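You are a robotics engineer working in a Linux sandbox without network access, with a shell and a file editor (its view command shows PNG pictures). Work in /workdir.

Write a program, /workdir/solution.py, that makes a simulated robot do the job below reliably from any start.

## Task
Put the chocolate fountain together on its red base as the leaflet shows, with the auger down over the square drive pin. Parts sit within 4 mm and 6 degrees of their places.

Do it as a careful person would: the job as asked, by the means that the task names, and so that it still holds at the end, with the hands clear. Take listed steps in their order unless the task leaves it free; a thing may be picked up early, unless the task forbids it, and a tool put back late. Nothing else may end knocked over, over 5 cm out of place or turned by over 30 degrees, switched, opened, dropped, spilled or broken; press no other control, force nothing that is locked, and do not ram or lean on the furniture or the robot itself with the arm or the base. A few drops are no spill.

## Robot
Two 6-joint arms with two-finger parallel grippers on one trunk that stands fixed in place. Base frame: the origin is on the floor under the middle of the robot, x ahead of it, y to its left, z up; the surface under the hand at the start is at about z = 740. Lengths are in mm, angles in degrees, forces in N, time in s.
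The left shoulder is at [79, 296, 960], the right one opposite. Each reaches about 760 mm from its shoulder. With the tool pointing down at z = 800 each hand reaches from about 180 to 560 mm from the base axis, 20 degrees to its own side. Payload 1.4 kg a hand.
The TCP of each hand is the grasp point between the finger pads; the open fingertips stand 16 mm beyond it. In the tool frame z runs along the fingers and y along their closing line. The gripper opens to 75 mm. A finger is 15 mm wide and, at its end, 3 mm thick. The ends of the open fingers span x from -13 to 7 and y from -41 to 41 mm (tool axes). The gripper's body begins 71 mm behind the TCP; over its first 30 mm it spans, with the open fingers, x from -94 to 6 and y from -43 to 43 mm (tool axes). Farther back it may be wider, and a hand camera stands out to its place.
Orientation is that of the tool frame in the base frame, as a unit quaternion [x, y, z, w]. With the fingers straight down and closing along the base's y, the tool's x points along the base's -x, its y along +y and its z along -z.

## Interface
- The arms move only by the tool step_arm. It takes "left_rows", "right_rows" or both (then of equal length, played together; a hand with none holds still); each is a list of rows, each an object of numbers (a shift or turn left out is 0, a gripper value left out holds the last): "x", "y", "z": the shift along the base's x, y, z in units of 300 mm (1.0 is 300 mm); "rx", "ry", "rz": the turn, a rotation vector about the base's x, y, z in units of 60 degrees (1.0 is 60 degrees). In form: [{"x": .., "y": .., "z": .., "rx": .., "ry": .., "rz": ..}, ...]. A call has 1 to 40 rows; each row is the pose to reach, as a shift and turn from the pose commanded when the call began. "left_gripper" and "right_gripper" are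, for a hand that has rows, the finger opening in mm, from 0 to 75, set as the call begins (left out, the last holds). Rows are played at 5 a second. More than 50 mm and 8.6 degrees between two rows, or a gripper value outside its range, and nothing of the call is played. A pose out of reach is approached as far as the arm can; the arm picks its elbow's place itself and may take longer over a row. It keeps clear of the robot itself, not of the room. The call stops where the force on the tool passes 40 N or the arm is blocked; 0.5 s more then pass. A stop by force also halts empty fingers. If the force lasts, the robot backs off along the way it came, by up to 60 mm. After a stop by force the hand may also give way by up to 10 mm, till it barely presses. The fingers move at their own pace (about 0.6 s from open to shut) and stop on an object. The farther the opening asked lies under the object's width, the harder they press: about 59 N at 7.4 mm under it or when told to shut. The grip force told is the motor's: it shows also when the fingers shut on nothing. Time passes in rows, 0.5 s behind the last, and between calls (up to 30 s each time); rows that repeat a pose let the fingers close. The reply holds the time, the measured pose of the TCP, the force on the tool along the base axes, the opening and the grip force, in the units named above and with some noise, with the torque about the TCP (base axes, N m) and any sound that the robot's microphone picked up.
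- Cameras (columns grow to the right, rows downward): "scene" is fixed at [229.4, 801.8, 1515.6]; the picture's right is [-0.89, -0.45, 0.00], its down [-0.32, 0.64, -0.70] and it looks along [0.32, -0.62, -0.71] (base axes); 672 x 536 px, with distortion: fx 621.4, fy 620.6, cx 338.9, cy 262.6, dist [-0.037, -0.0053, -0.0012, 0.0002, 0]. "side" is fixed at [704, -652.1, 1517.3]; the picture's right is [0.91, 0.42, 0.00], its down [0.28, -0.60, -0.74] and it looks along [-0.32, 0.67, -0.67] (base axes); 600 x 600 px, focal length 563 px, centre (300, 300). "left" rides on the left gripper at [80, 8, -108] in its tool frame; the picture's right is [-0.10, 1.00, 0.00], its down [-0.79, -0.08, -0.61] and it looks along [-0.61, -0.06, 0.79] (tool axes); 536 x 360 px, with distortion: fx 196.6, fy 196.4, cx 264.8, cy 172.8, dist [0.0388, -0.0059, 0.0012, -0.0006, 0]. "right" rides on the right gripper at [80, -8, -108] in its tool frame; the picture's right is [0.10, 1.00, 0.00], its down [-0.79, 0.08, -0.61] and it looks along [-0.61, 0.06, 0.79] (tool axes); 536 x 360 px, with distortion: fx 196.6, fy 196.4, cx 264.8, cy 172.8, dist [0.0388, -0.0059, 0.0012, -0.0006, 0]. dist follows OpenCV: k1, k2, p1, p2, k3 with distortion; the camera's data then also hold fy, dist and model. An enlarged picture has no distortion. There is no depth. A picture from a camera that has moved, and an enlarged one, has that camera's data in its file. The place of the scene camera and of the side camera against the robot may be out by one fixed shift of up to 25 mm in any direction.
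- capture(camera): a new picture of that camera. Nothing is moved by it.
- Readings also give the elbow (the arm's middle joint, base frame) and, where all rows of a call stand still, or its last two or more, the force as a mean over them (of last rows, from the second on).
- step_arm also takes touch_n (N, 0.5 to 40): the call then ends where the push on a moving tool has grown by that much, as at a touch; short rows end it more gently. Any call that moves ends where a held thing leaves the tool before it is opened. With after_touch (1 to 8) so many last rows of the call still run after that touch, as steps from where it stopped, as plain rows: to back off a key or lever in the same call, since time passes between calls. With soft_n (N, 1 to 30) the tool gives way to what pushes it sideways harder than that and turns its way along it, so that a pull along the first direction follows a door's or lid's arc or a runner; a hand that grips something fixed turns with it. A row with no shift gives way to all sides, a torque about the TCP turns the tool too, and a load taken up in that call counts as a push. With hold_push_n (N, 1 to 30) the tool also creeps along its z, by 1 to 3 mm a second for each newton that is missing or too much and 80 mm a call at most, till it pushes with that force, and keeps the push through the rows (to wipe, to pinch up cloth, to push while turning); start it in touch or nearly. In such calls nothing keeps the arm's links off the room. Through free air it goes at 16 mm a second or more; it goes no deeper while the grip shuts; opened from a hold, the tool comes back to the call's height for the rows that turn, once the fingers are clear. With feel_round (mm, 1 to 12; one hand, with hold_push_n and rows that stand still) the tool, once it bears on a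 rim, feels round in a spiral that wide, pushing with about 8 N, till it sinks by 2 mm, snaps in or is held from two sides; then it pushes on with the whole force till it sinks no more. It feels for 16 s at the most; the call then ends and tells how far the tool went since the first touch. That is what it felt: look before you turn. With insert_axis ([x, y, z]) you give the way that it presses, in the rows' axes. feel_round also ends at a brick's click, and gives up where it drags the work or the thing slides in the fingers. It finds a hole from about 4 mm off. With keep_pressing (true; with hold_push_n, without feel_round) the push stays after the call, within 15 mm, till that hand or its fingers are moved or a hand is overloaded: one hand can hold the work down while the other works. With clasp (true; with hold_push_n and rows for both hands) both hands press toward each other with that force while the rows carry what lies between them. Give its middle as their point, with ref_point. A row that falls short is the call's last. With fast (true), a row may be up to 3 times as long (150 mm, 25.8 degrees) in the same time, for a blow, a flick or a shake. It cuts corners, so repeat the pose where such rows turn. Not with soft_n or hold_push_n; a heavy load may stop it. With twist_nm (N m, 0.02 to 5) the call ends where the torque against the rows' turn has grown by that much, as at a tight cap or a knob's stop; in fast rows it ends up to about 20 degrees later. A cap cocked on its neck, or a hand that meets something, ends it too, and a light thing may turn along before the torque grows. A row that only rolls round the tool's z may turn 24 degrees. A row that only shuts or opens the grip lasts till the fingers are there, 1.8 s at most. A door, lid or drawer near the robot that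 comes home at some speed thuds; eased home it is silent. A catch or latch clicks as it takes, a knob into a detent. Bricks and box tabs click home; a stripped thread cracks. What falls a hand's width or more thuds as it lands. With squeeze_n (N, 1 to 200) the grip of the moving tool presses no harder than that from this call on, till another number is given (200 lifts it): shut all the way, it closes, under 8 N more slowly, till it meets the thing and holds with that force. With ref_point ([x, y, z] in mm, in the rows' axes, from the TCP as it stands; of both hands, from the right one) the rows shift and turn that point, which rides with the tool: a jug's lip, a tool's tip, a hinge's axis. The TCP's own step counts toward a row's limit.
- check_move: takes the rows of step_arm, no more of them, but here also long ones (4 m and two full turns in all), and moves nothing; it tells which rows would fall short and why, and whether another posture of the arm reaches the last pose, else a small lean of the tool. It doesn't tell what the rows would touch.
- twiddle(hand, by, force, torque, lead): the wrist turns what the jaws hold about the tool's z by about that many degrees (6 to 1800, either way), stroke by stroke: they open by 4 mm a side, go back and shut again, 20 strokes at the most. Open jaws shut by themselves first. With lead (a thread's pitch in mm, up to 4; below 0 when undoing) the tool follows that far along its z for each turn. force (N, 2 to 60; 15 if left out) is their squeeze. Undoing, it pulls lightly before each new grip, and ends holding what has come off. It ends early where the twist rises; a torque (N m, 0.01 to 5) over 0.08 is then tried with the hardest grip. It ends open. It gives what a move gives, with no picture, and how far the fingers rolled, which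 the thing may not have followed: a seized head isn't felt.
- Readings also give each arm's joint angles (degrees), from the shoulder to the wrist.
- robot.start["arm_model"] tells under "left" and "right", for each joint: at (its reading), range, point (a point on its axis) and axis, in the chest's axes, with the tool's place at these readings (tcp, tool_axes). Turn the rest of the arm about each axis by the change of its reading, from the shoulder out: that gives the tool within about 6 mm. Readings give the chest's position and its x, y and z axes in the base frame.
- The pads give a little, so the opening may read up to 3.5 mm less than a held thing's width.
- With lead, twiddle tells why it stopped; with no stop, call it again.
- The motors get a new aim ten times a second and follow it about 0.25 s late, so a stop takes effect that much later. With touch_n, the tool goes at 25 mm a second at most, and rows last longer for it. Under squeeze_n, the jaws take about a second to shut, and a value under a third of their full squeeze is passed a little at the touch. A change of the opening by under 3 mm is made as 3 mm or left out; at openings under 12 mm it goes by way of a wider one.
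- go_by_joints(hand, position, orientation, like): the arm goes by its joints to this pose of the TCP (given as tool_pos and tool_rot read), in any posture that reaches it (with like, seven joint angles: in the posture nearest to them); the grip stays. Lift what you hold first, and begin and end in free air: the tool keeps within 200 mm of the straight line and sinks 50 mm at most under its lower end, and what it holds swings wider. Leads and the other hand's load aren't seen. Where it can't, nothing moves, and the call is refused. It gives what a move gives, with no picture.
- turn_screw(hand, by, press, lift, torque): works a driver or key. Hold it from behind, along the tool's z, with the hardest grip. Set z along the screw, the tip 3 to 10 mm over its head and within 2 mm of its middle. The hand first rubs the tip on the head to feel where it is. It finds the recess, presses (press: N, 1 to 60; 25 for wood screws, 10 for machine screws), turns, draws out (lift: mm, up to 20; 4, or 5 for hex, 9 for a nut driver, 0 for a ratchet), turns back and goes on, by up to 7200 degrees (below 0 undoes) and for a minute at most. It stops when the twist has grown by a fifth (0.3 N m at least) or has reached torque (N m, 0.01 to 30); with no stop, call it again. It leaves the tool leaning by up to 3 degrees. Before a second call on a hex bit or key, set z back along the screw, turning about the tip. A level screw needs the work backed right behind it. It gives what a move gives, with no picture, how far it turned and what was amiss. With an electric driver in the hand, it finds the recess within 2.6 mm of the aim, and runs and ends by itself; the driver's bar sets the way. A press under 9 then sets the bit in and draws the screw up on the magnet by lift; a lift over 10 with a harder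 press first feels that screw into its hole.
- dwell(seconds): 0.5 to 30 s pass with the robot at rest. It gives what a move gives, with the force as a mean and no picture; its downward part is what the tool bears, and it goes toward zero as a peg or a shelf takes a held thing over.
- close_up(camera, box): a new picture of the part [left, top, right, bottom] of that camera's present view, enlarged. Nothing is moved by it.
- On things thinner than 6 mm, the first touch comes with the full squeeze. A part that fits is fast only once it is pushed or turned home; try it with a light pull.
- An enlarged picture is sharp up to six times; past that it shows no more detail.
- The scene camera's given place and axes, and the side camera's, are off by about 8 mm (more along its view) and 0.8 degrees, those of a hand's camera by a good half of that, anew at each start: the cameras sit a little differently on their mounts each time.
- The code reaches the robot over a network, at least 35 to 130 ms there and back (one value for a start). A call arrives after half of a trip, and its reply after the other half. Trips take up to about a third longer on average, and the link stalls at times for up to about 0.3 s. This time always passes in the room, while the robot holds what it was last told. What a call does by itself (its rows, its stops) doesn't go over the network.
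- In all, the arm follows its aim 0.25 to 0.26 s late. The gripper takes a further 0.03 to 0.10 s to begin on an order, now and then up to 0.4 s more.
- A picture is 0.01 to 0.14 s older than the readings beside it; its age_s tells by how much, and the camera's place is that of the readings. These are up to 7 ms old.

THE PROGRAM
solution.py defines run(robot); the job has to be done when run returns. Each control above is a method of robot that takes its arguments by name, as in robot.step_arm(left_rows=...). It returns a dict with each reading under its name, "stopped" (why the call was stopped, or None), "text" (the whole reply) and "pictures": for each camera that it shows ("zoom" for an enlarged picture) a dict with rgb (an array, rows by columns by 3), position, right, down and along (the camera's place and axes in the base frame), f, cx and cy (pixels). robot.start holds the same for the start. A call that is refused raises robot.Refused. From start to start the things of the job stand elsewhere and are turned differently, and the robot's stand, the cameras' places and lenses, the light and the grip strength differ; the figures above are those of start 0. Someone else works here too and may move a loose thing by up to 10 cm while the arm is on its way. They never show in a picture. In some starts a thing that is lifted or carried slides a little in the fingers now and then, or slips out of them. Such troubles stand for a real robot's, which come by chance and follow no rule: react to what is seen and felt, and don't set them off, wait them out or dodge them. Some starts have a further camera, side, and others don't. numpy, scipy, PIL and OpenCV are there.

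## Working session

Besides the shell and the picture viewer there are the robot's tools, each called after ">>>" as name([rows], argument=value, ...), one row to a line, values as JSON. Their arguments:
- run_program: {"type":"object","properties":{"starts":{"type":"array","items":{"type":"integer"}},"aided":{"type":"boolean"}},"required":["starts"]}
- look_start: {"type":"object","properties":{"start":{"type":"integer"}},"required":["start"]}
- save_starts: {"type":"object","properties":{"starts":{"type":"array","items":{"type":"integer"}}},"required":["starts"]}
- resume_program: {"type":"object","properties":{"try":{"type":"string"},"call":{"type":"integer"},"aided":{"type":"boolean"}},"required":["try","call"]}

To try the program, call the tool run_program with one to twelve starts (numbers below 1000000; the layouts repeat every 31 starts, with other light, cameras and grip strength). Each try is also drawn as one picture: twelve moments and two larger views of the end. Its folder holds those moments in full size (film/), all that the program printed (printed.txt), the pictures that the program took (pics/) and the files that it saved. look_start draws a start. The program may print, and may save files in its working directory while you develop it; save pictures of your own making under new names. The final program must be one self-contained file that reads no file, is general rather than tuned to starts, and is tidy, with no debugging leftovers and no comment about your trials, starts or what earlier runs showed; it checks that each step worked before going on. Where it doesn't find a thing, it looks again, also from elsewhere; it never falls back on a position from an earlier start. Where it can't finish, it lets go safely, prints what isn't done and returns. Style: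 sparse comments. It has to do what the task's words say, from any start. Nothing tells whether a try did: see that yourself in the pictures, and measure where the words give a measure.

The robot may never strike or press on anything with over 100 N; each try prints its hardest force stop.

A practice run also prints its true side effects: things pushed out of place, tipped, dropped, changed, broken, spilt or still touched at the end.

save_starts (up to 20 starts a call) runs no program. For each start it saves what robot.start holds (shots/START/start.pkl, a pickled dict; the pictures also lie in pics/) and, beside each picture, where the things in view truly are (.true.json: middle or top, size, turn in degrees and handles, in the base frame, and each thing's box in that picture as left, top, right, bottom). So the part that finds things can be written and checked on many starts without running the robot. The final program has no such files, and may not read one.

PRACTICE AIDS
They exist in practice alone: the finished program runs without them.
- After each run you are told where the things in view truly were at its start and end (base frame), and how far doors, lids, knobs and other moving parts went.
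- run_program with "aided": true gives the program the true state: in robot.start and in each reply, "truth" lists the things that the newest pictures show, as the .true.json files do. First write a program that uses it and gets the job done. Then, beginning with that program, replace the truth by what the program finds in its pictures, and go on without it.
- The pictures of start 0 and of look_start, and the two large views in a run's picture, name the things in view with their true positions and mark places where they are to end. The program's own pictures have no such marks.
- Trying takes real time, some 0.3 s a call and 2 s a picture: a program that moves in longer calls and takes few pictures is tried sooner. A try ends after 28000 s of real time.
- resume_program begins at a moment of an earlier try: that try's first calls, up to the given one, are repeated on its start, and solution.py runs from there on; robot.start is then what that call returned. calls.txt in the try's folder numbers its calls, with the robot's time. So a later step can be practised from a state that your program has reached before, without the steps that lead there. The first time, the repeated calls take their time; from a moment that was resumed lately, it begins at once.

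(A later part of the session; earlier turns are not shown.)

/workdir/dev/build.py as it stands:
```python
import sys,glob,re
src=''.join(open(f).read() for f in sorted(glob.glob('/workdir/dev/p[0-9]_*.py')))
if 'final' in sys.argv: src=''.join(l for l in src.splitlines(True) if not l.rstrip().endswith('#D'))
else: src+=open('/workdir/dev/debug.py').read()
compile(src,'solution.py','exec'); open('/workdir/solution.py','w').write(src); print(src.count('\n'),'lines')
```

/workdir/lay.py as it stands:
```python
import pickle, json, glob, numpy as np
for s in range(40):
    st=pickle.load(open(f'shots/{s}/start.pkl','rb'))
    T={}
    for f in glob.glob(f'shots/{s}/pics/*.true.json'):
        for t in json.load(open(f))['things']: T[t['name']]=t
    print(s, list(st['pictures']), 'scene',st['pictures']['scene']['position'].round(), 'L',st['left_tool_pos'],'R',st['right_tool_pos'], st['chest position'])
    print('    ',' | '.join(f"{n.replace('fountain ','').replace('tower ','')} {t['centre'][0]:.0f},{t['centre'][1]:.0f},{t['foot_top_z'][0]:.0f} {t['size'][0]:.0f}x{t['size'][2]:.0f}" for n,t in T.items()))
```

```bash
cd /workdir; cat dev/p6_cell.py; cat dev/p7_job.py
```

```text
# ---------------------------------------------------------------- seeing and moving

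class Trouble(Exception):
    """A step didn't work out; the work may go on after a new look."""


ORIGIN = np.zeros(3)
ON_TABLE = doubt((300, 300, 0.2), (0.1, 0.1, 0))


def read_pose(reply, hand):
    return frame(Rotation.from_quat(reply[f'{hand}_tool_rot']).as_matrix(), reply[f'{hand}_tool_pos'])


def other_hand(hand):
    return HANDS[1 - HANDS.index(hand)]


class Cell:
    """The robot, with what it believes of itself and of the things on the table."""

    def __init__(self, robot):
        self.robot, self.belief = robot, Belief()
        self.lens = {camera: View(picture) for camera, picture in robot.start['pictures'].items()}
        self.fixed = [camera for camera in self.lens if camera not in HANDS]
        self.read = {hand: read_pose(robot.start, hand) for hand in HANDS}
        self.mount, self.opening, self.held = {}, {}, dict.fromkeys(HANDS)
        self.known, self.missed, self.unspun = set(), set(), set()
        for camera in self.fixed:
            view = self.lens[camera]
            self.belief.put(f'{camera} camera', None, frame(view.R, view.p), doubt((15, 15, 18), 0.7))
        for hand in HANDS:
            self.mount[hand] = inverse(self.read[hand]) @ frame(self.lens[hand].R, self.lens[hand].p)
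            self.belief.put(f'{hand} stand', None, frame(t=MOUNT[hand]), doubt(12, 0.3))
            self.belief.put(f'{hand} joints', f'{hand} stand', np.eye(4), doubt(1.5 * DEG, 3))
            self.belief.put(hand, f'{hand} joints', np.eye(4), doubt(3, 1))
            self.belief.put(f'{hand} camera', hand, self.mount[hand], doubt(4, 0.5))
        self.take_in(robot.start)
        for hand in HANDS:
            self.belief.P = narrowed(self.belief.P, self.belief.relative(None, hand, ORIGIN)[1][:3], 10)

    def take_in(self, reply):
        self.reply = reply
        for hand in HANDS:
            self.opening[hand] = reply[f'{hand}_opening']
            self.track(hand, read_pose(reply, hand))
        return reply

    def track(self, hand, T):
        step = inverse(self.read[hand]) @ T
        way = length(step[:3, 3]) + 3 * length(turn_vector(step[:3, :3])) / DEG
        self.belief.loosen(hand, doubt(0.5, 0.11) * way / 100 + doubt(0.2, 0.04) * min(way / 3, 1))
        self.read[hand] = T
        self.belief.nominal[f'{hand} joints'] = moved(T, -MOUNT[hand])
        self.belief.basis[f'{hand} joints'] = Posture(hand, T).screws()

    def pose(self, name):
        return self.belief.pose(name)

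    def place(self, name):
        return self.pose(name)[:3, 3]

    def error(self, hand):
        return inverse(self.read[hand]) @ self.pose(hand)

    def balls(self, hand):
        return np.vstack([carry_balls(self.pose(hand), hand_balls(hand)), Posture(hand, self.read[hand]).balls()])

    def family(self, name):
        return [name] + [other for other in SHAPES if self.belief.parent.get(other) == name]

    # ---- seeing

    def screens(self, camera):
        """All that may hide something from the camera, by name, in the camera's frame."""
        to_camera = inverse(self.pose(f'{camera} camera'))
        screens = {name: [(SHAPES[name], *split(to_camera @ self.pose(name)))] for name in self.known}
        screens['stand'] = [(solid, *split(to_camera)) for solid in STAND]
        for hand in HANDS:
            blocks = hand_blocks(round(self.opening[hand]))
            screens[hand] = [(block, *split(to_camera @ self.pose(hand))) for block in blocks]
            if hand != camera:
                screens[hand].append(carry_balls(to_camera, self.balls(hand)))
        return screens

    def snap(self, camera, names=()):
        """A new picture, enlarged on the named things."""
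        lens, corners = self.lens[camera], []
        for name in names:
            shape = SHAPES[name]
            T, spread = self.belief.expect(f'{camera} camera', name, shape.middle)
            points = carry(T, shape.edges(-T[:3, 3] @ T[:3, :3], 8)[0])
            margin = 3 + min(5 + 3 * np.sqrt(spread[0, 0] + spread[1, 1]), 45) * lens.f / length(points).mean()
            uv = lens.pixels(points[points[:, 2] > 15])
            corners += [uv - margin, uv + margin]
        corners = np.clip(np.vstack(corners or [[0, 0], lens.size]), 0, lens.size)
        share = max((np.ptp(corners, axis=0) / lens.size).max(), 1 / 6) if len(corners) else 1
        if share > 0.9:
            return View(self.robot.capture(camera=camera)['pictures'][camera])
        size = lens.size * share
        low = np.clip((corners.min(0) + corners.max(0) - size) / 2, 0, lens.size - size)
        return View(self.robot.close_up(camera=camera, box=np.r_[low, low + size].tolist())['pictures']['zoom'])

    def share_seen(self, camera, view, name, screens):
        shape = SHAPES[name]
        T = inverse(self.pose(f'{camera} camera')) @ self.pose(name)
        middle = T[:3, :3] @ shape.middle + T[:3, 3]
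        if middle[2] < 30 or shape.size * view.f / length(middle) < 11:
            return 0.0
        points = carry(T, shape.edges(-T[:3, 3] @ T[:3, :3], shape.size / 8)[0])
        seen = points[view.shows(points)]
        return (~hidden(seen, [s for other in screens if other != name for s in screens[other]])).sum() / len(points)

    def match(self, camera, view, name, screens, pinned=False):
        """Fits the thing's outline. pinned: its place in the picture is known better than the filter has it."""
        shape = SHAPES[name]
        T, spread = self.belief.expect(f'{camera} camera', name, shape.middle)
        if pinned:
            ray = unit(T[:3, :3] @ shape.middle + T[:3, 3])
            spread = narrowed(spread, np.pad(skew(ray), ((0, 0), (0, 3))), 2 + shape.size / 30)
        others = [s for other in screens if other != name for s in screens[other]]
        fit = locate(view, shape, *split(T), spread, others, name in self.unspun)
        if fit is not None and fit.count:
            fit.news = np.linalg.slogdet(np.eye(6) + fit.information @ spread)[1] / 2
            return fit
        return None

    def accept(self, camera, view, name, fit):
        if name in self.unspun:
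            T = inverse(self.pose(f'{camera} camera')) @ self.pose(name)
            self.belief.spin(name, turn_vector(T[:3, :3].T @ fit.R)[2])
            self.unspun.discard(name)
        self.belief.fuse(f'{camera} camera', name, SHAPES[name], fit, view.f)
        self.missed.discard(name)

    def study(self, camera, view):
        """Fits all known things in the picture, the largest first. Gives those that were there."""
        DBG.keep(self, camera, view)  #D
        if camera in HANDS:
            self.track(camera, frame(view.R, view.p) @ inverse(self.mount[camera]))
        eye, seen = self.place(f'{camera} camera'), set()
        for name in sorted(self.known, key=lambda n: length(self.place(n) - eye) / min(SHAPES[n].size, 100)):
            screens = self.screens(camera)
            share = self.share_seen(camera, view, name, screens)
            fit = self.match(camera, view, name, screens) if share > 0.15 else None
            if fit is None:
                continue
            bold = np.clip((fit.news - 6) / 8, 0, 1)
            if fit.support > 0.36 + 0.12 * bold and share > 0.55 * bold and fit.strain < 5 and fit.count > 30:
                self.accept(camera, view, name, fit)
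                seen.add(name)
            elif share > 0.6 and fit.support < 0.25 and fit.count > 50:
                self.missed.add(name)
            DBG.fit(self, camera, view, name, fit, share, name in seen)  #D
        DBG.picture(self, camera, view)  #D
        return seen

    def look(self, *shots):
        """Takes and studies a picture for each (camera, names) in which one of the names can be seen."""
        self.take_in(self.robot.dwell(seconds=0.5))
        views = []
        for camera, names in shots:
            lens, screens = copy.copy(self.lens[camera]), self.screens(camera)
            lens.f, lens.centre, lens.size = 6 * lens.f, 6 * lens.centre, 6 * lens.size
            shown = [name for name in names if self.share_seen(camera, lens, name, screens) > 0.15]
            if shown or not names:
                views.append((camera, self.snap(camera, shown)))
        return set().union(*[self.study(camera, view) for camera, view in views])

    def calibrate_fingers(self, hand):
        wire, view = finger_wire(self.opening[hand]), self.snap(hand)
        T, spread = self.belief.expect(f'{hand} camera', hand, wire.middle)
        fit = locate(view, wire, *split(T), spread, [])
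        DBG.log('fingers', hand, fit and round(fit.support, 2))  #D
        if fit is not None and fit.support > 0.55:
            self.belief.fuse(f'{hand} camera', hand, wire, fit, view.f)
            return True
        return False

    def candidates(self, camera, view, name):
        """The likeliest poses of a lost thing on the table, as (score, name, pose)."""
        shape, eye = SHAPES[name], self.pose(f'{camera} camera')
        step = 10.0 if name == 'leaflet' else 3.0
        xs, ys = np.arange(500 if name == 'leaflet' else 190, 980, step), np.arange(-450, 760, step)
        angles = np.arange(-30, 31, 5) * DEG if name == 'leaflet' else np.arange(6) * shape.period / 6
        turns = [turn(UP * angle) for angle in np.unique(angles)]
        screens = [s for other, group in self.screens(camera).items() if other not in SHAPES for s in group]
        score, which, _ = scan(view, split(eye), shape, xs, ys, TABLE_Z, screens, turns)
        peaks = np.argwhere((score == cv2.dilate(score, np.ones((11, 11)))) & (score > 0.05))
        found = [(score[i, j], name, frame(turns[which[i, j]], [xs[i], ys[j], TABLE_Z])) for i, j in peaks]
        return sorted(found, key=lambda c: -c[0])[:40]

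    def vacant(self, camera, name, T):
        """Whether the thing could stand at T and be seen there, for all that is known."""
        middle = carry(T, SHAPES[name].middle[None])
        core = 0.7 * getattr(SHAPES[name], 'radius', 35)
        if any(SOLIDS[other].distance(carry(inverse(self.pose(other)), middle))[0] < core for other in self.known):
            return False
        middle = carry(inverse(self.pose(f'{camera} camera')), middle)
        return not hidden(middle, self.screens(camera).get('leaflet', []))[0]

    def comb(self, camera, names):
        """Searches one picture for lost things, and checks each find in an enlarged picture."""
        self.take_in(self.robot.dwell(seconds=0.5))
        view = self.snap(camera)
        self.study(camera, view)
        for name in names:
            options = [c for c in self.candidates(camera, view, name) if self.vacant(camera, name, c[2])]
            for score, _, T in [c for c in options[:3] if c[0] > 0.55 * options[0][0]]:
                self.belief.put(name, None, T, ON_TABLE + doubt(0, (0, 0, 6 * bool(SHAPES[name].period))))
                close, screens = self.snap(camera, [name]), self.screens(camera)
                DBG.keep(self, camera, close, name)  #D
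                fit = self.match(camera, close, name, screens, True)
                good = fit and fit.support > 0.48 and self.share_seen(camera, close, name, screens) > 0.45
                DBG.log('candidate', camera, name, T[:2, 3], round(float(score), 2), fit and round(fit.support, 2), good)  #D
                fit and DBG.fit(self, camera, close, name, fit, 1, good)  #D
                DBG.picture(self, camera, close)  #D
                if good:
                    self.accept(camera, close, name, fit)
                    self.known.update(self.family(name))
                    break

    # ---- moving

    def space(self, hand, shared=True):
        """The surroundings of one arm. While a thing is lost, the floor rises to its height."""
        other = other_hand(hand)
        things = {name: self.pose(name) for name in self.known if name != self.held[hand]}
        others = np.vstack([self.balls(other), carry_balls(self.pose(other), finger_balls(self.opening[other]))])
        lost = set(PARTS) - self.known
        return Space(hand, self.error(hand), things, others if shared else None, TABLE_Z + 150 * bool(lost))

    def load(self, hand):
        """Balls round the fingers and what they hold, in the tool's frame."""
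        balls, name = finger_balls(self.opening[hand]), self.held[hand]
        return balls if name is None else np.vstack([balls, carry_balls(self.belief.local(name), SOLIDS[name].balls())])

    def play(self, hand, poses, **options):
        """Moves the hand through true poses. Gives why it was stopped, if it was."""
        poses = np.asarray(poses) @ inverse(self.error(hand))
        start = self.read[hand]
        for first in range(0, len(poses), 40):
            rows = [np.r_[(T[:3, 3] - start[:3, 3]) / 300, turn_vector(T[:3, :3] @ start[:3, :3].T) / (60 * DEG)]
                    for T in poses[first:first + 40]]
            rows = [dict(zip(('x', 'y', 'z', 'rx', 'ry', 'rz'), row.tolist())) for row in rows]
            reply = self.take_in(self.robot.step_arm(**{f'{hand}_rows': rows}, **options))
            DBG.move(self, hand, start, poses[first:first + 40], options, reply)  #D
            if reply['stopped']:
                return reply['stopped']
            start = poses[first:first + 40][-1]
        return None

    def shift(self, hand, goal, pace=20, **options):
        return self.play(hand, sweep(hand, [self.pose(hand), goal], pace), **options)

    def steer(self, hand, goal, point=ORIGIN, within=(0.5, 1.5), tries=6, **options):
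        """Corrects until the point of the tool is at its goal, level and upright within the given mm."""
        for _ in range(tries):
            now = self.pose(hand)
            miss = (carry(goal, point[None]) - carry(now, point[None]))[0]
            square = length(turn_vector(goal[:3, :3] @ now[:3, :3].T)) < 0.5 * DEG + 0.5 * DEG * within[0]
            if abs(miss[2]) < within[1]:
                if square and length(miss[:2]) < within[0]:
                    return True
                miss[2] = 0
            R = (now if square else goal)[:3, :3]
            if self.shift(hand, frame(R, carry(now, point[None])[0] + miss - R @ point), **options):
                return False
        return False

    def travel(self, hand, goal):
        pace = 22 if self.held[hand] else 32
        route = plan_route(self.space(hand), self.pose(hand), goal, self.load(hand), pace)
        if route is None:
            raise Trouble(f'no free way for the {hand} arm')
        stopped = self.play(hand, route)
        if stopped:
            raise Trouble(f'the {hand} arm was stopped: {stopped}')

    def grip(self, hand, opening):
        self.play(hand, [self.pose(hand)] * 5, **{f'{hand}_gripper': float(opening)})

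    def park(self, hand, bearing=28, reach=270):
        bearing *= DEG * SIDE[hand]
        goal = frame(aim(bearing, 35 * DEG), MOUNT[hand] + [reach * np.cos(bearing), reach * np.sin(bearing), 70])
        if length(goal[:3, 3] - self.place(hand)) > 30:
            self.travel(hand, goal)

    def in_sight(self, hand, T, points):
        """The share of the points that the hand's camera would see past the other arm and the leaflet."""
        eye = carry(T, CAMERA_AT[None])[0]
        screens = [carry_balls(frame(t=-eye), self.balls(other_hand(hand)))]
        screens += [(SHAPES[name], *split(moved(self.pose(name), -eye))) for name in self.known & {'leaflet'}]
        return 1 - hidden(points - eye, screens).mean()

    def view_from(self, hand, point, distance, elevation, room=40, skip=0):
        """Brings the hand's camera to bear on the point. Gives whether there was a way."""
        points = point + np.array(box((-25, 25), (-25, 25), (-25, 25)))
        poses = [T for T in lookouts(self.space(hand), point, distance, elevation, room)
                 if self.in_sight(hand, T, points) > 0.8]
        for T in poses[skip:skip + 6]:
            if plan_route(self.space(hand), self.pose(hand), T, self.load(hand), 32) is not None:
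                self.travel(hand, T)
                return True
        return False


# ---------------------------------------------------------------- the job

LOOSE = ('base', 'leaflet', 'bowl', 'large tier', 'small tier', 'peg block', 'long tube', 'short tube', 'crown')
SEATED = doubt((0.4, 0.4, 0.3), (0.3, 0.3, 0))


class Builder(Cell):
    def __init__(self, robot):
        super().__init__(robot)
        self.built = []

    def lost(self):
        return [name for name in LOOSE if name not in self.known]

    def hunt(self):
        """Looks for all lost things, from ever new places."""
        def views():
            yield from self.fixed
            for bearing, reach in ((28, 270), (55, 240)):
                for hand in HANDS:
                    self.park(hand, bearing, reach)
                yield from self.fixed
            for skip, (x, y) in itertools.product((0, 8), itertools.product((450, 620, 330), (200, -50, 450, -250))):
                hand = 'left' if y > 0 else 'right'
                self.park(other_hand(hand))
                if self.view_from(hand, np.array([x, y, TABLE_Z]), 380, 50, skip=skip):
                    yield hand

        if self.lost():
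            for camera in views():
                self.comb(camera, self.lost())
                if 'peg block' in self.known and 'auger' not in self.known:
                    self.belief.put('auger', 'peg block', frame(t=12 * UP), doubt((0.7, 0.7, 0.3), (0.5, 0.5, 0)))
                    self.known.add('auger')
                    self.unspun.add('auger')
                if not self.lost():
                    return
            raise Trouble('not found: ' + ', '.join(self.lost()))

    def survey(self):
        for hand in HANDS:
            self.calibrate_fingers(hand)
            self.park(hand)
        self.hunt()
        self.look(*[(camera, ()) for camera in self.fixed])
        DBG.state(self, 'found')  #D
        for hand, name in (('right', 'large tier'), ('left', 'base')):
            self.view_from(hand, self.place(name) + 40 * UP, 330, 45, 60)
            self.look((hand, ()))
            DBG.state(self, 'calibrated ' + hand)  #D
            if hand == 'right':
                self.park(hand)
        self.view_from('left', self.place('base') + 100 * UP, 190, 35, 30)
        self.look(('left', ()))
        self.belief.put('pin', 'base', np.eye(4), doubt(0.1, 0))
        self.known.add('pin')
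        self.unspun.add('pin')
        self.look(('left', ['pin']))
        DBG.state(self, 'pin')  #D

    def top(self):
        return max([110] + [PARTS[name].seat + SOLIDS[name].height for name in self.built])

    def foot(self, name):
        return self.place('base') + UP * PARTS[name].seat

    def pick(self, name, plan):
        hand, part = plan.hand, PARTS[name]
        self.park(other_hand(hand))
        self.travel(hand, backed_off(self.pose(name) @ plan.grip, *plan.standoff))
        grip_axes = (self.pose(name) @ plan.grip)[:3, :3]
        self.look((hand, ()))
        if name not in self.look((hand, [name])):
            raise Trouble(f'the {name} is not where it was')

        def goal():
            T = self.pose(name)
            spin = turn_vector(grip_axes @ (T @ plan.grip)[:3, :3].T) @ T[:3, 2]
            return T @ frame(turn(UP * spin)) @ plan.grip

        self.shift(hand, moved(goal(), 12 * UP))
        self.look((hand, [name]))
        self.steer(hand, moved(goal(), 5 * UP), within=(1, 2), tries=2)
        self.steer(hand, goal(), within=(0.8, 0.8), touch_n=15)
        self.look((hand, [name]))
        self.steer(hand, goal(), within=(0.8, 0.8), touch_n=15)
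        DBG.log('grip miss', (inverse(goal()) @ self.pose(hand))[:3, 3].round(1))  #D
        self.grip(hand, 0)
        if abs(self.opening[hand] - part.width + 1) > 5:
            DBG.log('odd width', self.opening[hand])  #D
        T = inverse(self.pose(hand)) @ self.pose(name)
        R = turn(righting(T[:3, 2], unit(T[:3, 2] * [1, 0, 1]))) @ T[:3, :3]
        self.belief.put(name, hand, frame(R, T[:3, 3] * [1, 0, 1]), doubt(1.5, (2, 2, 5 * (name == 'auger'))))
        self.held[hand] = name
        self.belief.loosen(hand, doubt(1, 0.3))
        DBG.inhand(self, hand)  #D
        self.shift(hand, moved(self.pose(hand), 38 * UP), 10)
        self.look((hand, [name]))
        DBG.inhand(self, hand)  #D

    def holding(self, hand, T):
        return T @ inverse(self.belief.local(self.held[hand]))

    def install(self, name):
        hand, part = 'left', PARTS[name]
        space, rise = self.space(hand, False), self.top() - part.seat
        spins = np.arange(0, 360, 90 if name == 'auger' else 5) * DEG
        seats = self.pose('pin') @ frame(Rotation.from_rotvec(spins[:, None] * UP).as_matrix(), UP * part.seat)
        spin = spins[seat_scores(space, name, self.foot(name), rise + 35, self.holding(hand, seats)).argmax()]

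        def seat(height=0.0):
            return self.pose('pin') @ frame(turn(UP * spin), UP * (part.seat + height))

        def watch():
            self.belief.loosen(name, doubt(0.7, (1, 1, 1 * (name == 'auger'))))
            top = (self.built or ['base'])[-2:]
            self.look((hand, [name]), ('right', [name] + top), *[(camera, [name] + top) for camera in self.fixed])
            DBG.offset(self, name, seat())  #D

        def align(height):
            self.steer(hand, self.holding(hand, seat(height)), self.belief.local(name)[:3, 3], (0.35, 2.5))
            DBG.offset(self, name, seat())  #D

        self.travel(hand, self.holding(hand, seat(rise + 35)))
        self.view_from('right', self.place('base') + UP * (self.top() - 10), 280, 20)
        self.look(('right', ()))
        watch()
        align(rise + 9)
        watch()
        align(rise + 6)
        mouth = part.mouth - part.seat
        if rise > mouth + 15:
            self.lower(hand, name, seat, mouth + 6)
            watch()
            align(mouth + 4)
        self.lower(hand, name, seat, -6)
        watch()
        self.grip(hand, WIDE_OPEN)
        self.held[hand] = None
        self.belief.put(name, 'base', inverse(self.pose('base')) @ seat(), SEATED + doubt((0, 0, 3), (0, 0, 3 * (name == 'auger'))))
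        self.built.append(name)
        self.shift(hand, backed_off(self.pose(hand), *WAYS_IN[1]))
        self.look((hand, [name]), ('right', [name] + self.built[-3:]), *[(camera, [name]) for camera in self.fixed])
        DBG.offset(self, name, seat())  #D

    def lower(self, hand, name, seat, until):
        lag, foot = 0, self.belief.local(name)[:3, 3]
        while lag < 8:
            height = self.place(name)[2] - seat()[2, 3]
            if height < until + 1.5:
                break
            step = min(np.clip(height / 3, 3, 12), height - until)
            stopped = self.shift(hand, self.holding(hand, seat(height - step)), touch_n=15)
            gone = height - (self.place(name)[2] - seat()[2, 3])
            lag = max(lag + step - gone - 0.3, 0)
            DBG.offset(self, name, seat(), f'lag {lag:.1f}')  #D
            if stopped:
                break

    def build(self):
        self.survey()
        return  #D SURVEY #D
        for name, part in PARTS.items():
            DBG.log('=====', name)  #D
            space = self.space('left', False)
            plan = plan_grip(space, name, self.pose(name), (space.without(name), self.foot(name), self.top() + 35 - part.seat))
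            if plan is None:
                raise Trouble(f'no grip on the {name}')
            DBG.log('plan', round(plan.score, 1), plan.standoff)  #D
            self.pick(name, plan)
            self.install(name)
            DBG.state(self, name)  #D


def run(robot):
    builder = Builder(robot)
    try:
        builder.build()
    except Trouble as trouble:
        print(trouble)
```

```bash
cd /workdir; cat dev/debug.py; cat dev/rp.py; cat dev/dv.py; cat dev/fake.py; cat dev/t_plan.py; python3 lay.py; ls runs
```

```text
import os, time, traceback, pickle
np.set_printoptions(precision=1, suppress=True, linewidth=200)
TRUE = {'fountain base':'base','fountain bowl':'bowl','long tower tube':'long tube','short tower tube':'short tube','large fountain tier':'large tier','small fountain tier':'small tier','fountain crown':'crown','fountain auger':'auger','peg block':'peg block','fountain leaflet':'leaflet'}
class Debug:
    def start(s, robot):
        s.f = open('log.txt', 'w', buffering=1); s.n = 0; s.fits = []; s.truth = {}; s.calls = 0; os.makedirs('dbg', exist_ok=True); s.t0 = time.process_time()
        s.note(robot.start)
        class Spy:
            start, Refused = robot.start, robot.Refused
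            def __getattr__(_, k):
                def call(**kw):
                    s.calls += 1
                    return s.note(getattr(robot, k)(**kw))
                return call
        return Spy()
    def note(s, r):
        for t in r.get('truth') or []:
            n = TRUE.get(t['name'], t['name']); old = s.truth.get(n); s.truth[n] = t
            if old and s.f and (np.abs(np.array(old['centre']) - t['centre']).max() > 1.5 or abs(old.get('tilt', 0) - t.get('tilt', 0)) > 1) and n in SHAPES: s.log('   TRUE', n, t['centre'], t['foot_top_z'], 'tilt', t['tilt'], 'yaw', t['yaw'])
        return r
    def log(s, *a): print(f'{s.calls:3d}', *a, file=s.f)
    def keep(s, cell, camera, view, name=None):
        d = {k: v for k, v in cell.__dict__.items() if k not in ('robot', 'lens', 'belief', 'reply', 'plans')}
        v = dict(png=cv2.imencode('.png', view.rgb)[1], f=view.f, cx=view.centre[0] + .5, cy=view.centre[1] + .5, position=view.p, right=view.R[:, 0], down=view.R[:, 1], along=view.R[:, 2])
        pickle.dump(dict(cell=d, belief=cell.belief.__dict__, camera=camera, view=v, name=name, truth=s.truth), open(f'dbg/{s.n:03d}.pkl', 'wb'))
    def fit(s, cell, camera, view, name, fit, share, ok): s.fits.append((name, fit, share, ok))
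    def picture(s, cell, camera, view):
        im = np.ascontiguousarray(view.rgb[:, :, ::-1]).copy(); scr = cell.screens(camera)
        for name, f, share, ok in s.fits:
            P, _ = outline(view, SHAPES[name], f.R, f.t, [x for o in scr if o != name for x in scr[o]], 6)
            for u in view.pixels(P @ f.R.T + f.t).round().astype(int): im[u[1], u[0]:u[0] + 2] = (0, 255, 255) if ok else (255, 0, 255)
        if camera in HANDS: im = im[::-1, ::-1]
        cv2.imwrite(f'dbg/{s.n:03d}.jpg', im, [cv2.IMWRITE_JPEG_QUALITY, 88])
        s.log(f'pic {s.n} {camera} x{view.f / cell.lens[camera].f:.1f}', ' '.join(f"{'' if ok else '!'}{''.join(w[:2] for w in n.split())}{f.support * 100:.0f}/{share * 100:.0f}/s{f.strain:.0f}n{f.news:.0f}" for n, f, share, ok in s.fits))
        s.n += 1; s.fits = []
    def move(s, cell, hand, start, poses, options, r):
        e = cell.read[hand][:3, 3] - poses[-1][:3, 3]; a = turn_vector(cell.read[hand][:3, :3] @ poses[-1][:3, :3].T) / DEG
        s.log(f' mv {hand[0]} {len(poses)}r', poses[-1][:3, 3] - start[:3, 3], 'err', e, a, 'F', np.array(r[hand + '_ft_force']).round().astype(int), 'op', r[hand + '_opening'], *(['STOP', r['stopped']] if r['stopped'] else []), *[w for w in r['text'].split('\n') if 'sound' in w.lower() or 'heard' in w.lower()])
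    def state(s, cell, what):
        o = []
        for n in sorted(cell.known):
            T = cell.pose(n); t = s.truth.get(n)
            o.append(f"{n} {T[:3, 3].round().astype(int) if not t else np.r_[(T[:3, :3] @ SHAPES[n].middle + T[:3, 3])[:2] - t['centre'][:2], T[2, 3] - t['foot_top_z'][0]]}" + (f" yaw {np.arctan2(T[1, 0], T[0, 0]) / DEG:.1f}" if SHAPES[n].period else ''))
        s.log('STATE', what, f'cpu {time.process_time() - s.t0:.0f}', '; '.join(o), '| err', *[np.r_[cell.place(h) - cell.read[h][:3, 3], turn_vector(cell.error(h)[:3, :3]) / DEG] for h in HANDS])
    def inhand(s, cell, hand):
        n = cell.held[hand]; T = cell.belief.local(n); s.log('inhand', T[:3, 3], 'tilt', np.round([np.arctan2(-T[0, 2], -T[2, 2]) / DEG, np.arcsin(T[1, 2]) / DEG], 1), 'spin', round(np.arctan2(T[1, 0], T[1, 1]) / DEG, 1))
    def offset(s, cell, name, seat, more=''):
        T = cell.pose(name); S = cell.belief.expect('base', name, ORIGIN)[1]
        s.log('  off', T[:3, 3] - seat[:3, 3], 'rot', turn_vector(T[:3, :3] @ seat[:3, :3].T) / DEG, 'sd', np.round(np.sqrt(np.diag(S))[:3], 2).tolist(), more)
DBG = Debug()
_run = run
def run(robot):
    spy = DBG.start(robot)
    try: _run(spy)
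    except Exception:
        DBG.log(traceback.format_exc()); print(traceback.format_exc()[-600:])
    DBG.log('END cpu', round(time.process_time() - DBG.t0))
# offline replay helpers
import glob,pickle,io
exec(''.join(open(f).read() for f in sorted(glob.glob('/workdir/dev/p[0-9]_*.py')))+open('/workdir/dev/debug.py').read())
from mont import mont
class Quiet:
    def __init__(s): s.fits=[]
    def __getattr__(s,k): return lambda *a,**kw: None
    def fit(s,cell,camera,view,name,fit,share,ok): s.fits.append((name,fit,share,ok))
DBG=Quiet()
def load(run,n=None):
    f=run if n is None else glob.glob(f'/workdir/runs/{run}*/dbg/{n:03d}.pkl')[0]
    d=pickle.load(open(f,'rb')); c=Builder.__new__(Builder); c.__dict__=d['cell']; c.belief=Belief(); c.belief.__dict__=d['belief']
    v=View(dict(d['view'],rgb=cv2.imdecode(d['view']['png'],1))); c.truth=d['truth']
    return c,d['camera'],v,d['name']
def draw(im,v,sh,R,t,scr=(),col=(255,255,0),k=1):
    P,_=outline(v,sh,R,t,scr,6/k)
    for u in ((v.pixels(P@R.T+t)+.5)*k-.5).round().astype(int): im[u[1]:u[1]+2,u[0]:u[0]+2]=col
import sys,glob,cv2
from mont import mont
d=glob.glob(f'/workdir/runs/{sys.argv[1]}*')[0]; ns=[]
for a in sys.argv[2:]:
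    ns+=list(range(int(a.split('-')[0]),int(a.split('-')[-1])+1))
ims=[cv2.imread(f'{d}/dbg/{n:03d}.jpg') for n in ns]
mont(ims,ns,cols=2 if len(ns)<5 else 3 if len(ns)<10 else 4,size=(600,480) if len(ns)<5 else (500,400) if len(ns)<10 else (375,300),rgb=False)
# smoke test without the robot: start pictures only
import pickle,sys,os,numpy as np,cv2
os.makedirs('/tmp/fk',exist_ok=True); os.chdir('/tmp/fk')
exec(open('/workdir/solution.py').read())
class R:
    class Refused(Exception): pass
    def __init__(s,n): s.start=pickle.load(open(f'/workdir/shots/{n}/start.pkl','rb'))
    def dwell(s,**k): return s.start
    def step_arm(s,**k): return s.start
    def capture(s,camera): return s.start
    def close_up(s,camera,box):
        p=s.start['pictures'][camera]; v=View(p); k=v.size[0]/(box[2]-box[0])
        im=cv2.warpAffine(v.rgb,np.array([[k,0,(.5-box[0])*k-.5],[0,k,(.5-box[1])*k-.5]]),tuple(v.size),flags=cv2.INTER_CUBIC)
        return {'pictures':{'zoom':dict(p,rgb=im,dist=None,f=p['f']*k,cx=(p['cx']-box[0])*k,cy=(p['cy']-box[1])*k)}}
run(R(int(sys.argv[1])))
for f in('p1_shapes','p2_vision','p3_robot','p4_belief','p5_plan'): exec(open(f+'.py').read())
import pickle,json,glob,time,os
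NAMES={'fountain base':'base','fountain bowl':'bowl','long tower tube':'long tube','short tower tube':'short tube','large fountain tier':'large tier','small fountain tier':'small tier','fountain crown':'crown','fountain auger':'auger'}
def layout(s):
    T={}
    for f in glob.glob(f'../shots/{s}/pics/*.true.json'):
        for t in json.load(open(f))['things']:
            if t['name'] in NAMES: T[NAMES[t['name']]]=frame(turn(UP*t['yaw']*DEG),t['centre'][:2]+[t['foot_top_z'][0]])
    T['peg block']=moved(T['auger'],-12*UP); return T
if __name__=='__main__':
  for s in range(31):
    T=layout(s); o=[]; t0=time.time(); top=110
    for n,p in PARTS.items():
        foot=T['base'][:3,3]+UP*p.seat; sp=Space('left',np.eye(4),dict(T)); pl=plan_grip(sp,n,T[n],(sp.without(n),foot,top+35-p.seat))
        if pl:
            G=T[n]@pl.grip; d=wrap(np.arctan2(G[1,2],G[0,2])-bearing_from(MOUNT['left'],G[:3,3]))/DEG
            o.append(f'{pl.score:.1f} t{np.arccos(-G[2,2])/DEG:.0f} d{d:.0f}'.ljust(15))
        else:
            a=[plan_grip(Space(h,np.eye(4),dict(T)),n,T[n],tilts=np.arange(10,86,5)*DEG) for h in HANDS]
            o.append(('NO '+' '.join(f'{q.score:.0f}' if q else '-' for q in a)).ljust(15))
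        T[n]=frame(t=foot); top=max(top,p.seat+SOLIDS[n].height)
    print(str(s).ljust(2),'|'.join(o),f'{time.time()-t0:.1f}s')
0 ['scene', 'right', 'left', 'side'] scene [ 229.  802. 1516.] L [322.1, 230.5, 984.9] R [286.7, -424.7, 983.0] [0.1, -0.0, 960.1]
     base 478,195,740 160x110 | bowl 479,472,740 198x40 | auger 699,378,752 26x146 | long tube 715,494,740 44x105 | large tier 493,-29,740 140x40 | short tube 658,180,740 44x76 | small tier 441,-266,740 100x36 | crown 556,-201,740 56x31
1 ['scene', 'right', 'left', 'side'] scene [ 368. -639. 1455.] L [230.4, 493.7, 983.9] R [270.9, -43.0, 985.3] [-0.2, 0.0, 959.9]
     base 431,205,740 160x110 | bowl 481,457,740 198x40 | auger 715,342,752 26x146 | long tube 751,219,740 44x105 | large tier 479,-52,740 140x40 | short tube 577,274,740 44x76 | small tier 408,-273,740 100x36 | crown 636,-141,740 56x31
2 ['scene', 'right', 'left', 'side'] scene [ 601. -285. 1650.] L [285.6, 273.4, 985.5] R [271.6, -18.1, 985.1] [0.0, -0.0, 959.8]
     base 471,259,740 160x110 | bowl 406,588,740 198x40 | auger 509,418,752 26x146 | long tube 669,291,740 44x105 | large tier 368,36,740 140x40 | short tube 373,383,740 44x76 | small tier 341,-147,740 100x36 | crown 459,-127,740 56x31 | peg block 509,418,740 70x30
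3 ['scene', 'right', 'left', 'side'] scene [ 326. -628. 1584.] L [235.9, 489.7, 983.9] R [282.8, -431.9, 1005.7] [-0.1, -0.1, 959.9]
     base 412,190,740 160x110 | bowl 499,432,740 198x40 | auger 777,267,752 26x146 | long tube 613,210,740 44x105 | large tier 445,-23,740 140x40 | short tube 617,-100,740 44x76 | small tier 527,-249,740 100x36 | crown 607,33,740 56x31
4 ['scene', 'right', 'left', 'side'] scene [ 675.  630. 1669.] L [218.0, 512.0, 982.4] R [265.0, -65.8, 985.0] [-0.1, 0.1, 960.1]
     base 336,207,740 160x110 | bowl 351,459,740 198x40 | auger 491,271,752 26x146 | long tube 519,390,740 44x105 | large tier 473,-165,740 140x40 | short tube 608,343,740 44x76 | small tier 323,-28,740 100x36 | crown 523,65,740 56x31 | peg block 491,271,740 70x30
5 ['scene', 'right', 'left', 'side'] scene [ 755.  806. 1502.] L [349.3, 232.2, 985.0] R [281.2, -434.6, 983.8] [-0.0, -0.0, 960.2]
     base 438,184,740 160x110 | bowl 463,489,740 198x40 | auger 634,303,752 26x146 | long tube 636,63,740 44x105 | large tier 403,-49,740 140x40 | short tube 545,-60,740 44x76 | small tier 475,-305,740 100x36 | crown 648,-123,740 56x31 | peg block 634,303,740 70x30
6 ['scene', 'right', 'left', 'side'] scene [-191.  576. 1957.] L [247.5, 478.9, 1013.5] R [274.4, -445.4, 1008.8] [0.1, -0.1, 960.0]
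     base 528,156,740 160x110 | bowl 481,463,740 198x40 | auger 711,259,752 26x146 | long tube 722,421,740 44x105 | large tier 471,-39,740 140x40 | short tube 501,-172,740 44x76 | small tier 473,-306,740 100x36 | crown 427,-170,740 56x31
7 ['scene', 'right', 'left', 'side'] scene [ 692.  866. 1488.] L [281.8, 388.4, 985.3] R [270.1, 31.0, 984.1] [0.0, -0.2, 960.0]
     base 396,301,740 160x110 | bowl 384,513,740 198x40 | auger 570,444,752 26x146 | long tube 596,357,740 44x105 | large tier 246,118,740 140x40 | short tube 490,-8,740 44x76 | small tier 316,-58,740 100x36 | crown 399,93,740 56x31 | peg block 570,444,740 70x30 | leaflet 679,4,740 420x265
8 ['scene', 'right', 'left', 'side'] scene [ 607.  880. 1533.] L [267.8, 412.8, 985.3] R [271.4, 13.5, 984.1] [0.0, 0.0, 959.9]
     base 392,319,740 160x110 | bowl 332,549,740 198x40 | auger 510,526,752 26x146 | long tube 555,645,740 44x105 | large tier 314,127,740 140x40 | short tube 543,417,740 44x76 | small tier 504,-47,740 100x36 | crown 536,213,740 56x31 | peg block 510,526,740 70x30
9 ['scene', 'right', 'left', 'side'] scene [-516. -986. 1814.] L [317.5, 280.1, 1024.4] R [273.1, 0.1, 985.0] [-0.0, 0.1, 959.9]
     base 345,220,740 160x110 | bowl 311,509,740 198x40 | auger 479,464,752 26x146 | long tube 459,561,740 44x105 | large tier 244,9,740 140x40 | short tube 541,-77,740 44x76 | small tier 395,-139,740 100x36 | crown 525,34,740 56x31 | peg block 479,464,740 70x30
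10 ['scene', 'right', 'left', 'side'] scene [ 680. -275. 1668.] L [303.4, 249.3, 985.6] R [263.9, -70.6, 985.2] [0.0, 0.2, 959.9]
     base 385,191,740 160x110 | bowl 332,467,740 198x40 | auger 498,424,752 26x146 | long tube 240,145,740 44x105 | large tier 254,-69,740 140x40 | short tube 509,47,740 44x76 | small tier 397,-259,740 100x36 | crown 391,-34,740 56x31 | peg block 498,424,740 70x30
11 ['scene', 'right', 'left', 'side'] scene [ 636. -668. 1813.] L [316.7, 235.8, 985.0] R [263.3, -79.6, 1023.5] [-0.0, 0.0, 959.9]
     base 402,197,740 160x110 | bowl 396,481,740 198x40 | auger 720,225,752 26x146 | long tube 568,373,740 44x105 | large tier 359,-5,740 140x40 | short tube 569,287,740 44x76 | small tier 477,-175,740 100x36 | crown 531,-54,740 56x31
12 ['scene', 'right', 'left', 'side'] scene [ 110.  739. 1455.] L [320.0, 230.1, 985.5] R [317.5, -103.5, 985.4] [0.0, 0.1, 960.0]
     base 448,197,740 160x110 | bowl 450,416,740 198x40 | auger 728,241,752 26x146 | long tube 656,479,740 44x105 | large tier 466,2,740 140x40 | short tube 608,162,740 44x76 | small tier 416,-262,740 100x36 | crown 609,-25,740 56x31
13 ['scene', 'right', 'left', 'side'] scene [ 716. -437. 1458.] L [284.5, 274.7, 985.4] R [272.3, -18.9, 1006.9] [0.1, -0.2, 960.0]
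     base 403,240,740 160x110 | bowl 447,468,740 198x40 | auger 719,332,752 26x146 | long tube 685,496,740 44x105 | large tier 394,53,740 140x40 | short tube 544,12,740 44x76 | small tier 390,-121,740 100x36 | crown 583,194,740 56x31
14 ['scene', 'right', 'left', 'side'] scene [ 790. -615. 1960.] L [239.1, 489.0, 973.9] R [266.9, -52.5, 984.7] [-0.1, 0.1, 960.1]
     base 492,153,740 160x110 | bowl 381,400,740 198x40 | auger 630,364,752 26x146 | long tube 633,537,740 44x105 | large tier 378,-63,740 140x40 | short tube 322,150,740 44x76 | small tier 406,-296,740 100x36 | crown 515,-102,740 56x31
15 ['scene', 'right', 'left', 'side'] scene [ 317. -608. 1510.] L [240.6, 484.3, 984.9] R [261.6, -79.5, 984.6] [0.1, -0.0, 960.0]
     base 465,172,740 160x110 | bowl 438,418,740 198x40 | auger 732,265,752 26x146 | long tube 616,511,740 44x105 | large tier 478,-38,740 140x40 | short tube 611,-51,740 44x76 | small tier 397,-273,740 100x36 | crown 606,229,740 56x31
16 ['scene', 'right', 'left', 'side'] scene [ 338. -542. 1651.] L [287.7, 170.9, 985.6] R [279.7, -435.6, 982.9] [0.0, -0.0, 960.0]
     base 501,160,740 160x110 | bowl 464,412,740 198x40 | auger 630,348,752 26x146 | long tube 730,148,740 44x105 | large tier 433,-60,740 140x40 | short tube 571,-152,740 44x76 | small tier 456,-287,740 100x36 | crown 625,-73,740 56x31
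17 ['scene', 'right', 'left', 'side'] scene [ 708.  737. 1662.] L [313.4, 238.8, 985.2] R [268.9, -44.7, 985.5] [0.1, 0.0, 959.9]
     base 449,273,740 160x110 | bowl 437,518,740 198x40 | auger 677,294,752 26x146 | long tube 616,178,740 44x105 | large tier 372,22,740 140x40 | short tube 514,9,740 44x76 | small tier 421,-177,740 100x36 | crown 561,-182,740 56x31 | peg block 677,294,740 70x30
18 ['scene', 'right', 'left', 'side'] scene [ 400. -648. 1405.] L [294.6, 155.7, 1024.1] R [269.7, -45.4, 984.7] [-0.0, 0.0, 960.1]
     base 440,188,740 160x110 | bowl 402,417,740 198x40 | auger 689,310,752 26x146 | long tube 700,183,740 44x105 | large tier 480,-24,740 140x40 | short tube 612,116,740 44x76 | small tier 351,-239,740 100x36 | crown 496,-272,740 56x31
19 ['scene', 'right', 'left', 'side'] scene [ 689. -436. 1545.] L [341.3, 332.7, 985.2] R [271.2, -25.6, 985.0] [0.1, -0.1, 960.2]
     base 519,280,740 160x110 | bowl 448,532,740 198x40 | auger 670,390,752 26x146 | long tube 601,527,740 44x105 | large tier 535,89,740 140x40 | short tube 714,235,740 44x76 | small tier 441,-136,740 100x36 | crown 410,1,740 56x31 | peg block 670,390,740 70x30
20 ['scene', 'right', 'left', 'side'] scene [ 739. -296. 1590.] L [184.2, 528.1, 1018.1] R [271.5, 24.7, 984.5] [-0.0, 0.0, 960.0]
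     base 397,266,740 160x110 | bowl 348,511,740 198x40 | auger 556,405,752 26x146 | long tube 630,509,740 44x105 | large tier 456,56,740 140x40 | short tube 665,392,740 44x76 | small tier 310,-121,740 100x36 | crown 516,-167,740 56x31
21 ['scene', 'right', 'left', 'side'] scene [  49.  714. 1579.] L [282.6, 178.2, 1016.6] R [293.7, -415.8, 983.3] [-0.0, -0.0, 960.0]
     base 476,208,740 160x110 | bowl 515,472,740 198x40 | auger 747,313,752 26x146 | long tube 616,190,740 44x105 | large tier 497,32,740 140x40 | short tube 624,-109,740 44x76 | small tier 402,-179,740 100x36 | crown 536,-104,740 56x31
22 ['scene', 'right', 'left', 'side'] scene [ 622. -360. 1695.] L [293.9, 262.6, 1017.3] R [270.0, -35.4, 985.6] [0.1, 0.1, 959.9]
     base 432,265,740 160x110 | bowl 556,642,740 198x40 | auger 631,412,752 26x146 | long tube 629,312,740 44x105 | large tier 489,27,740 140x40 | short tube 646,196,740 44x76 | small tier 476,-194,740 100x36 | crown 317,8,740 56x31
23 ['scene', 'right', 'left', 'side'] scene [ 219.  841. 1590.] L [297.0, 260.6, 1033.4] R [270.3, -32.2, 985.0] [-0.0, -0.0, 960.1]
     base 399,286,740 160x110 | bowl 402,569,740 198x40 | auger 668,379,752 26x146 | long tube 560,521,740 44x105 | large tier 485,66,740 140x40 | short tube 534,218,740 44x76 | small tier 342,-135,740 100x36 | crown 338,-3,740 56x31
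24 ['scene', 'right', 'left', 'side'] scene [ 198.  712. 1726.] L [229.2, 495.2, 1003.3] R [269.6, -42.3, 985.5] [-0.1, 0.0, 960.1]
     base 389,184,740 160x110 | bowl 478,566,740 198x40 | auger 636,347,752 26x146 | long tube 447,321,740 44x105 | large tier 399,-45,740 140x40 | short tube 586,209,740 44x76 | small tier 504,-246,740 100x36 | crown 709,231,740 56x31
25 ['scene', 'right', 'left', 'side'] scene [  12. -688. 2243.] L [327.8, 218.8, 984.1] R [266.8, -52.7, 984.1] [0.2, 0.0, 960.0]
     base 490,211,740 160x110 | bowl 472,492,740 198x40 | auger 640,361,752 26x146 | long tube 653,260,740 44x105 | large tier 480,15,740 140x40 | short tube 344,263,740 44x76 | small tier 493,-193,740 100x36 | crown 684,36,740 56x31 | peg block 640,361,740 70x30
26 ['scene', 'right', 'left', 'side'] scene [ 385. -535. 1514.] L [220.2, 502.1, 1022.2] R [269.4, -37.7, 985.3] [0.1, -0.0, 960.1]
     base 545,224,740 160x110 | bowl 603,592,740 198x40 | auger 765,304,752 26x146 | long tube 525,390,740 44x105 | large tier 392,3,740 140x40 | short tube 353,151,740 44x76 | small tier 375,-158,740 100x36 | crown 549,-124,740 56x31
27 ['scene', 'right', 'left', 'side'] scene [ 749.  868. 1431.] L [334.4, 282.3, 977.5] R [273.2, -9.5, 984.0] [0.0, -0.1, 960.1]
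     base 420,271,740 160x110 | bowl 368,517,740 198x40 | auger 619,462,752 26x146 | long tube 533,610,740 44x105 | large tier 339,49,740 140x40 | short tube 558,83,740 44x76 | small tier 418,-170,740 100x36 | crown 488,-28,740 56x31 | peg block 619,462,740 70x30
28 ['scene', 'right', 'left', 'side'] scene [ 375. -592. 1413.] L [316.1, 232.3, 984.7] R [267.5, -55.6, 984.8] [-0.0, -0.0, 960.0]
     base 422,191,740 160x110 | bowl 488,514,740 198x40 | auger 801,244,752 26x146 | long tube 679,148,740 44x105 | large tier 435,5,740 140x40 | short tube 605,226,740 44x76 | small tier 429,-190,740 100x36 | crown 634,12,740 56x31
29 ['scene', 'right', 'left', 'side'] scene [ 763.  772. 1606.] L [332.6, 214.9, 985.1] R [267.4, -56.0, 985.2] [0.0, -0.0, 959.9]
     base 513,212,740 160x110 | bowl 498,505,740 198x40 | auger 691,382,752 26x146 | long tube 763,266,740 44x105 | large tier 429,6,740 140x40 | short tube 581,-155,740 44x76 | small tier 396,-151,740 100x36 | crown 392,-270,740 56x31
30 ['scene', 'right', 'left', 'side'] scene [ 791. -570. 1533.] L [297.7, 148.5, 1013.3] R [282.5, -431.0, 983.7] [0.0, -0.0, 960.1]
     base 451,171,740 160x110 | bowl 377,487,740 198x40 | auger 604,351,752 26x146 | long tube 653,483,740 44x105 | large tier 401,-98,740 140x40 | short tube 588,80,740 44x76 | small tier 390,-253,740 100x36 | crown 528,-262,740 56x31
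31 ['scene', 'right', 'left', 'side'] scene [ 348. -633. 1435.] L [230.6, 500.3, 1010.3] R [267.6, -52.8, 1012.5] [0.1, 0.0, 959.9]
     base 478,195,740 160x110 | bowl 479,472,740 198x40 | auger 698,378,752 26x146 | long tube 715,495,740 44x105 | large tier 493,-29,740 140x40 | short tube 658,180,740 44x76 | small tier 441,-266,740 100x36 | crown 556,-201,740 56x31
32 ['scene', 'right', 'left', 'side'] scene [ 736. -511. 1560.] L [231.7, 497.0, 984.8] R [316.8, -102.7, 981.9] [0.1, 0.0, 960.0]
     base 431,206,740 160x110 | bowl 480,457,740 198x40 | auger 715,342,752 26x146 | long tube 751,219,740 44x105 | large tier 479,-52,740 140x40 | short tube 576,275,740 44x76 | small tier 408,-273,740 100x36 | crown 636,-141,740 56x31
33 ['scene', 'right', 'left', 'side'] scene [ 763.  855. 1501.] L [295.4, 261.7, 985.3] R [272.2, -7.6, 985.5] [-0.1, -0.1, 960.1]
     base 471,259,740 160x110 | bowl 406,588,740 198x40 | auger 509,418,752 26x146 | long tube 669,291,740 44x105 | large tier 368,36,740 140x40 | short tube 373,383,740 44x76 | small tier 341,-147,740 100x36 | crown 459,-127,740 56x31 | peg block 509,418,740 70x30
34 ['scene', 'right', 'left', 'side'] scene [ 224. -470. 1693.] L [336.7, 205.3, 985.2] R [282.7, -431.5, 1009.8] [-0.2, 0.1, 959.9]
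     base 412,191,740 160x110 | bowl 499,432,740 198x40 | auger 777,268,752 26x146 | long tube 613,210,740 44x105 | large tier 445,-23,740 140x40 | short tube 617,-100,740 44x76 | small tier 528,-249,740 100x36 | crown 607,34,740 56x31
35 ['scene', 'right', 'left', 'side'] scene [ 579. -572. 1443.] L [294.7, 268.8, 1034.4] R [271.6, -23.7, 985.1] [0.0, 0.1, 960.0]
     base 336,207,740 160x110 | bowl 351,458,740 198x40 | auger 491,270,752 26x146 | long tube 519,390,740 44x105 | large tier 473,-166,740 140x40 | short tube 608,343,740 44x76 | small tier 323,-28,740 100x36 | crown 523,65,740 56x31 | peg block 491,270,740 70x30
36 ['scene', 'right', 'left', 'side'] scene [ 176. -425. 1715.] L [238.6, 486.9, 984.1] R [280.5, -434.3, 1021.2] [0.2, -0.1, 960.0]
     base 438,184,740 160x110 | bowl 463,489,740 198x40 | auger 634,303,752 26x146 | long tube 636,63,740 44x105 | large tier 403,-49,740 140x40 | short tube 545,-60,740 44x76 | small tier 475,-305,740 100x36 | crown 648,-124,740 56x31
37 ['scene', 'right', 'left', 'side'] scene [ 626.  749. 1614.] L [247.1, 478.3, 984.7] R [274.1, -444.8, 983.7] [0.1, 0.1, 959.9]
     base 527,157,740 160x110 | bowl 481,463,740 198x40 | auger 711,259,752 26x146 | long tube 721,421,740 44x105 | large tier 471,-39,740 140x40 | short tube 501,-172,740 44x76 | small tier 473,-305,740 100x36 | crown 427,-170,740 56x31
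38 ['scene', 'right', 'left', 'side'] scene [ 667. -242. 1637.] L [259.9, 296.1, 1014.4] R [271.5, 16.5, 985.1] [-0.0, -0.1, 960.0]
     base 396,301,740 160x110 | bowl 383,514,740 198x40 | auger 570,444,752 26x146 | long tube 596,357,740 44x105 | large tier 246,119,740 140x40 | short tube 490,-8,740 44x76 | small tier 316,-58,740 100x36 | crown 399,94,740 56x31 | leaflet 679,4,740 420x265 | peg block 570,444,740 70x30
39 ['scene', 'right', 'left', 'side'] scene [ 588.  913. 1505.] L [260.0, 332.5, 985.3] R [270.8, 20.4, 983.9] [-0.1, 0.2, 960.1]
     base 392,319,740 160x110 | bowl 332,549,740 198x40 | auger 510,526,752 26x146 | long tube 555,645,740 44x105 | large tier 314,127,740 140x40 | short tube 543,417,740 44x76 | small tier 504,-47,740 100x36 | crown 536,213,740 56x31 | peg block 510,526,740 70x30
003_start0
004_start0
005_start0
005_start12
006_start2
007_start2
008_start14
008_start2
008_start25
008_start27
008_start6
008_start9
```

View /workdir/start0/pics/000_scene.png

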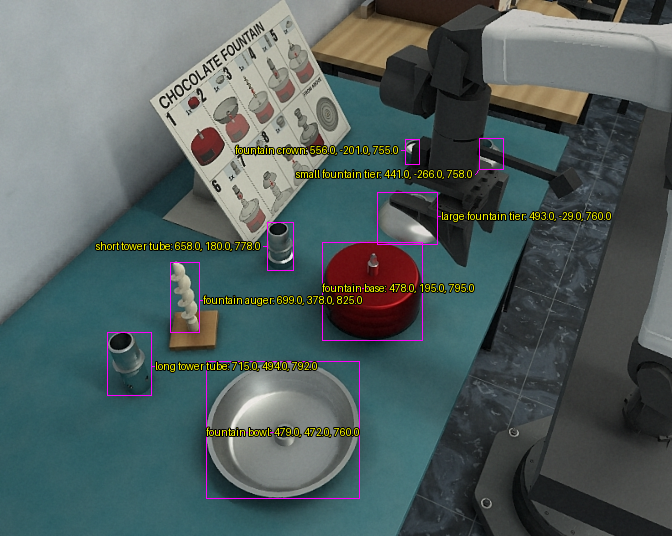

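```bash
cd /workdir; sed -i '/#D SURVEY #D/d' dev/p7_job.py; python3 dev/build.py
```

```text
1422 lines
```

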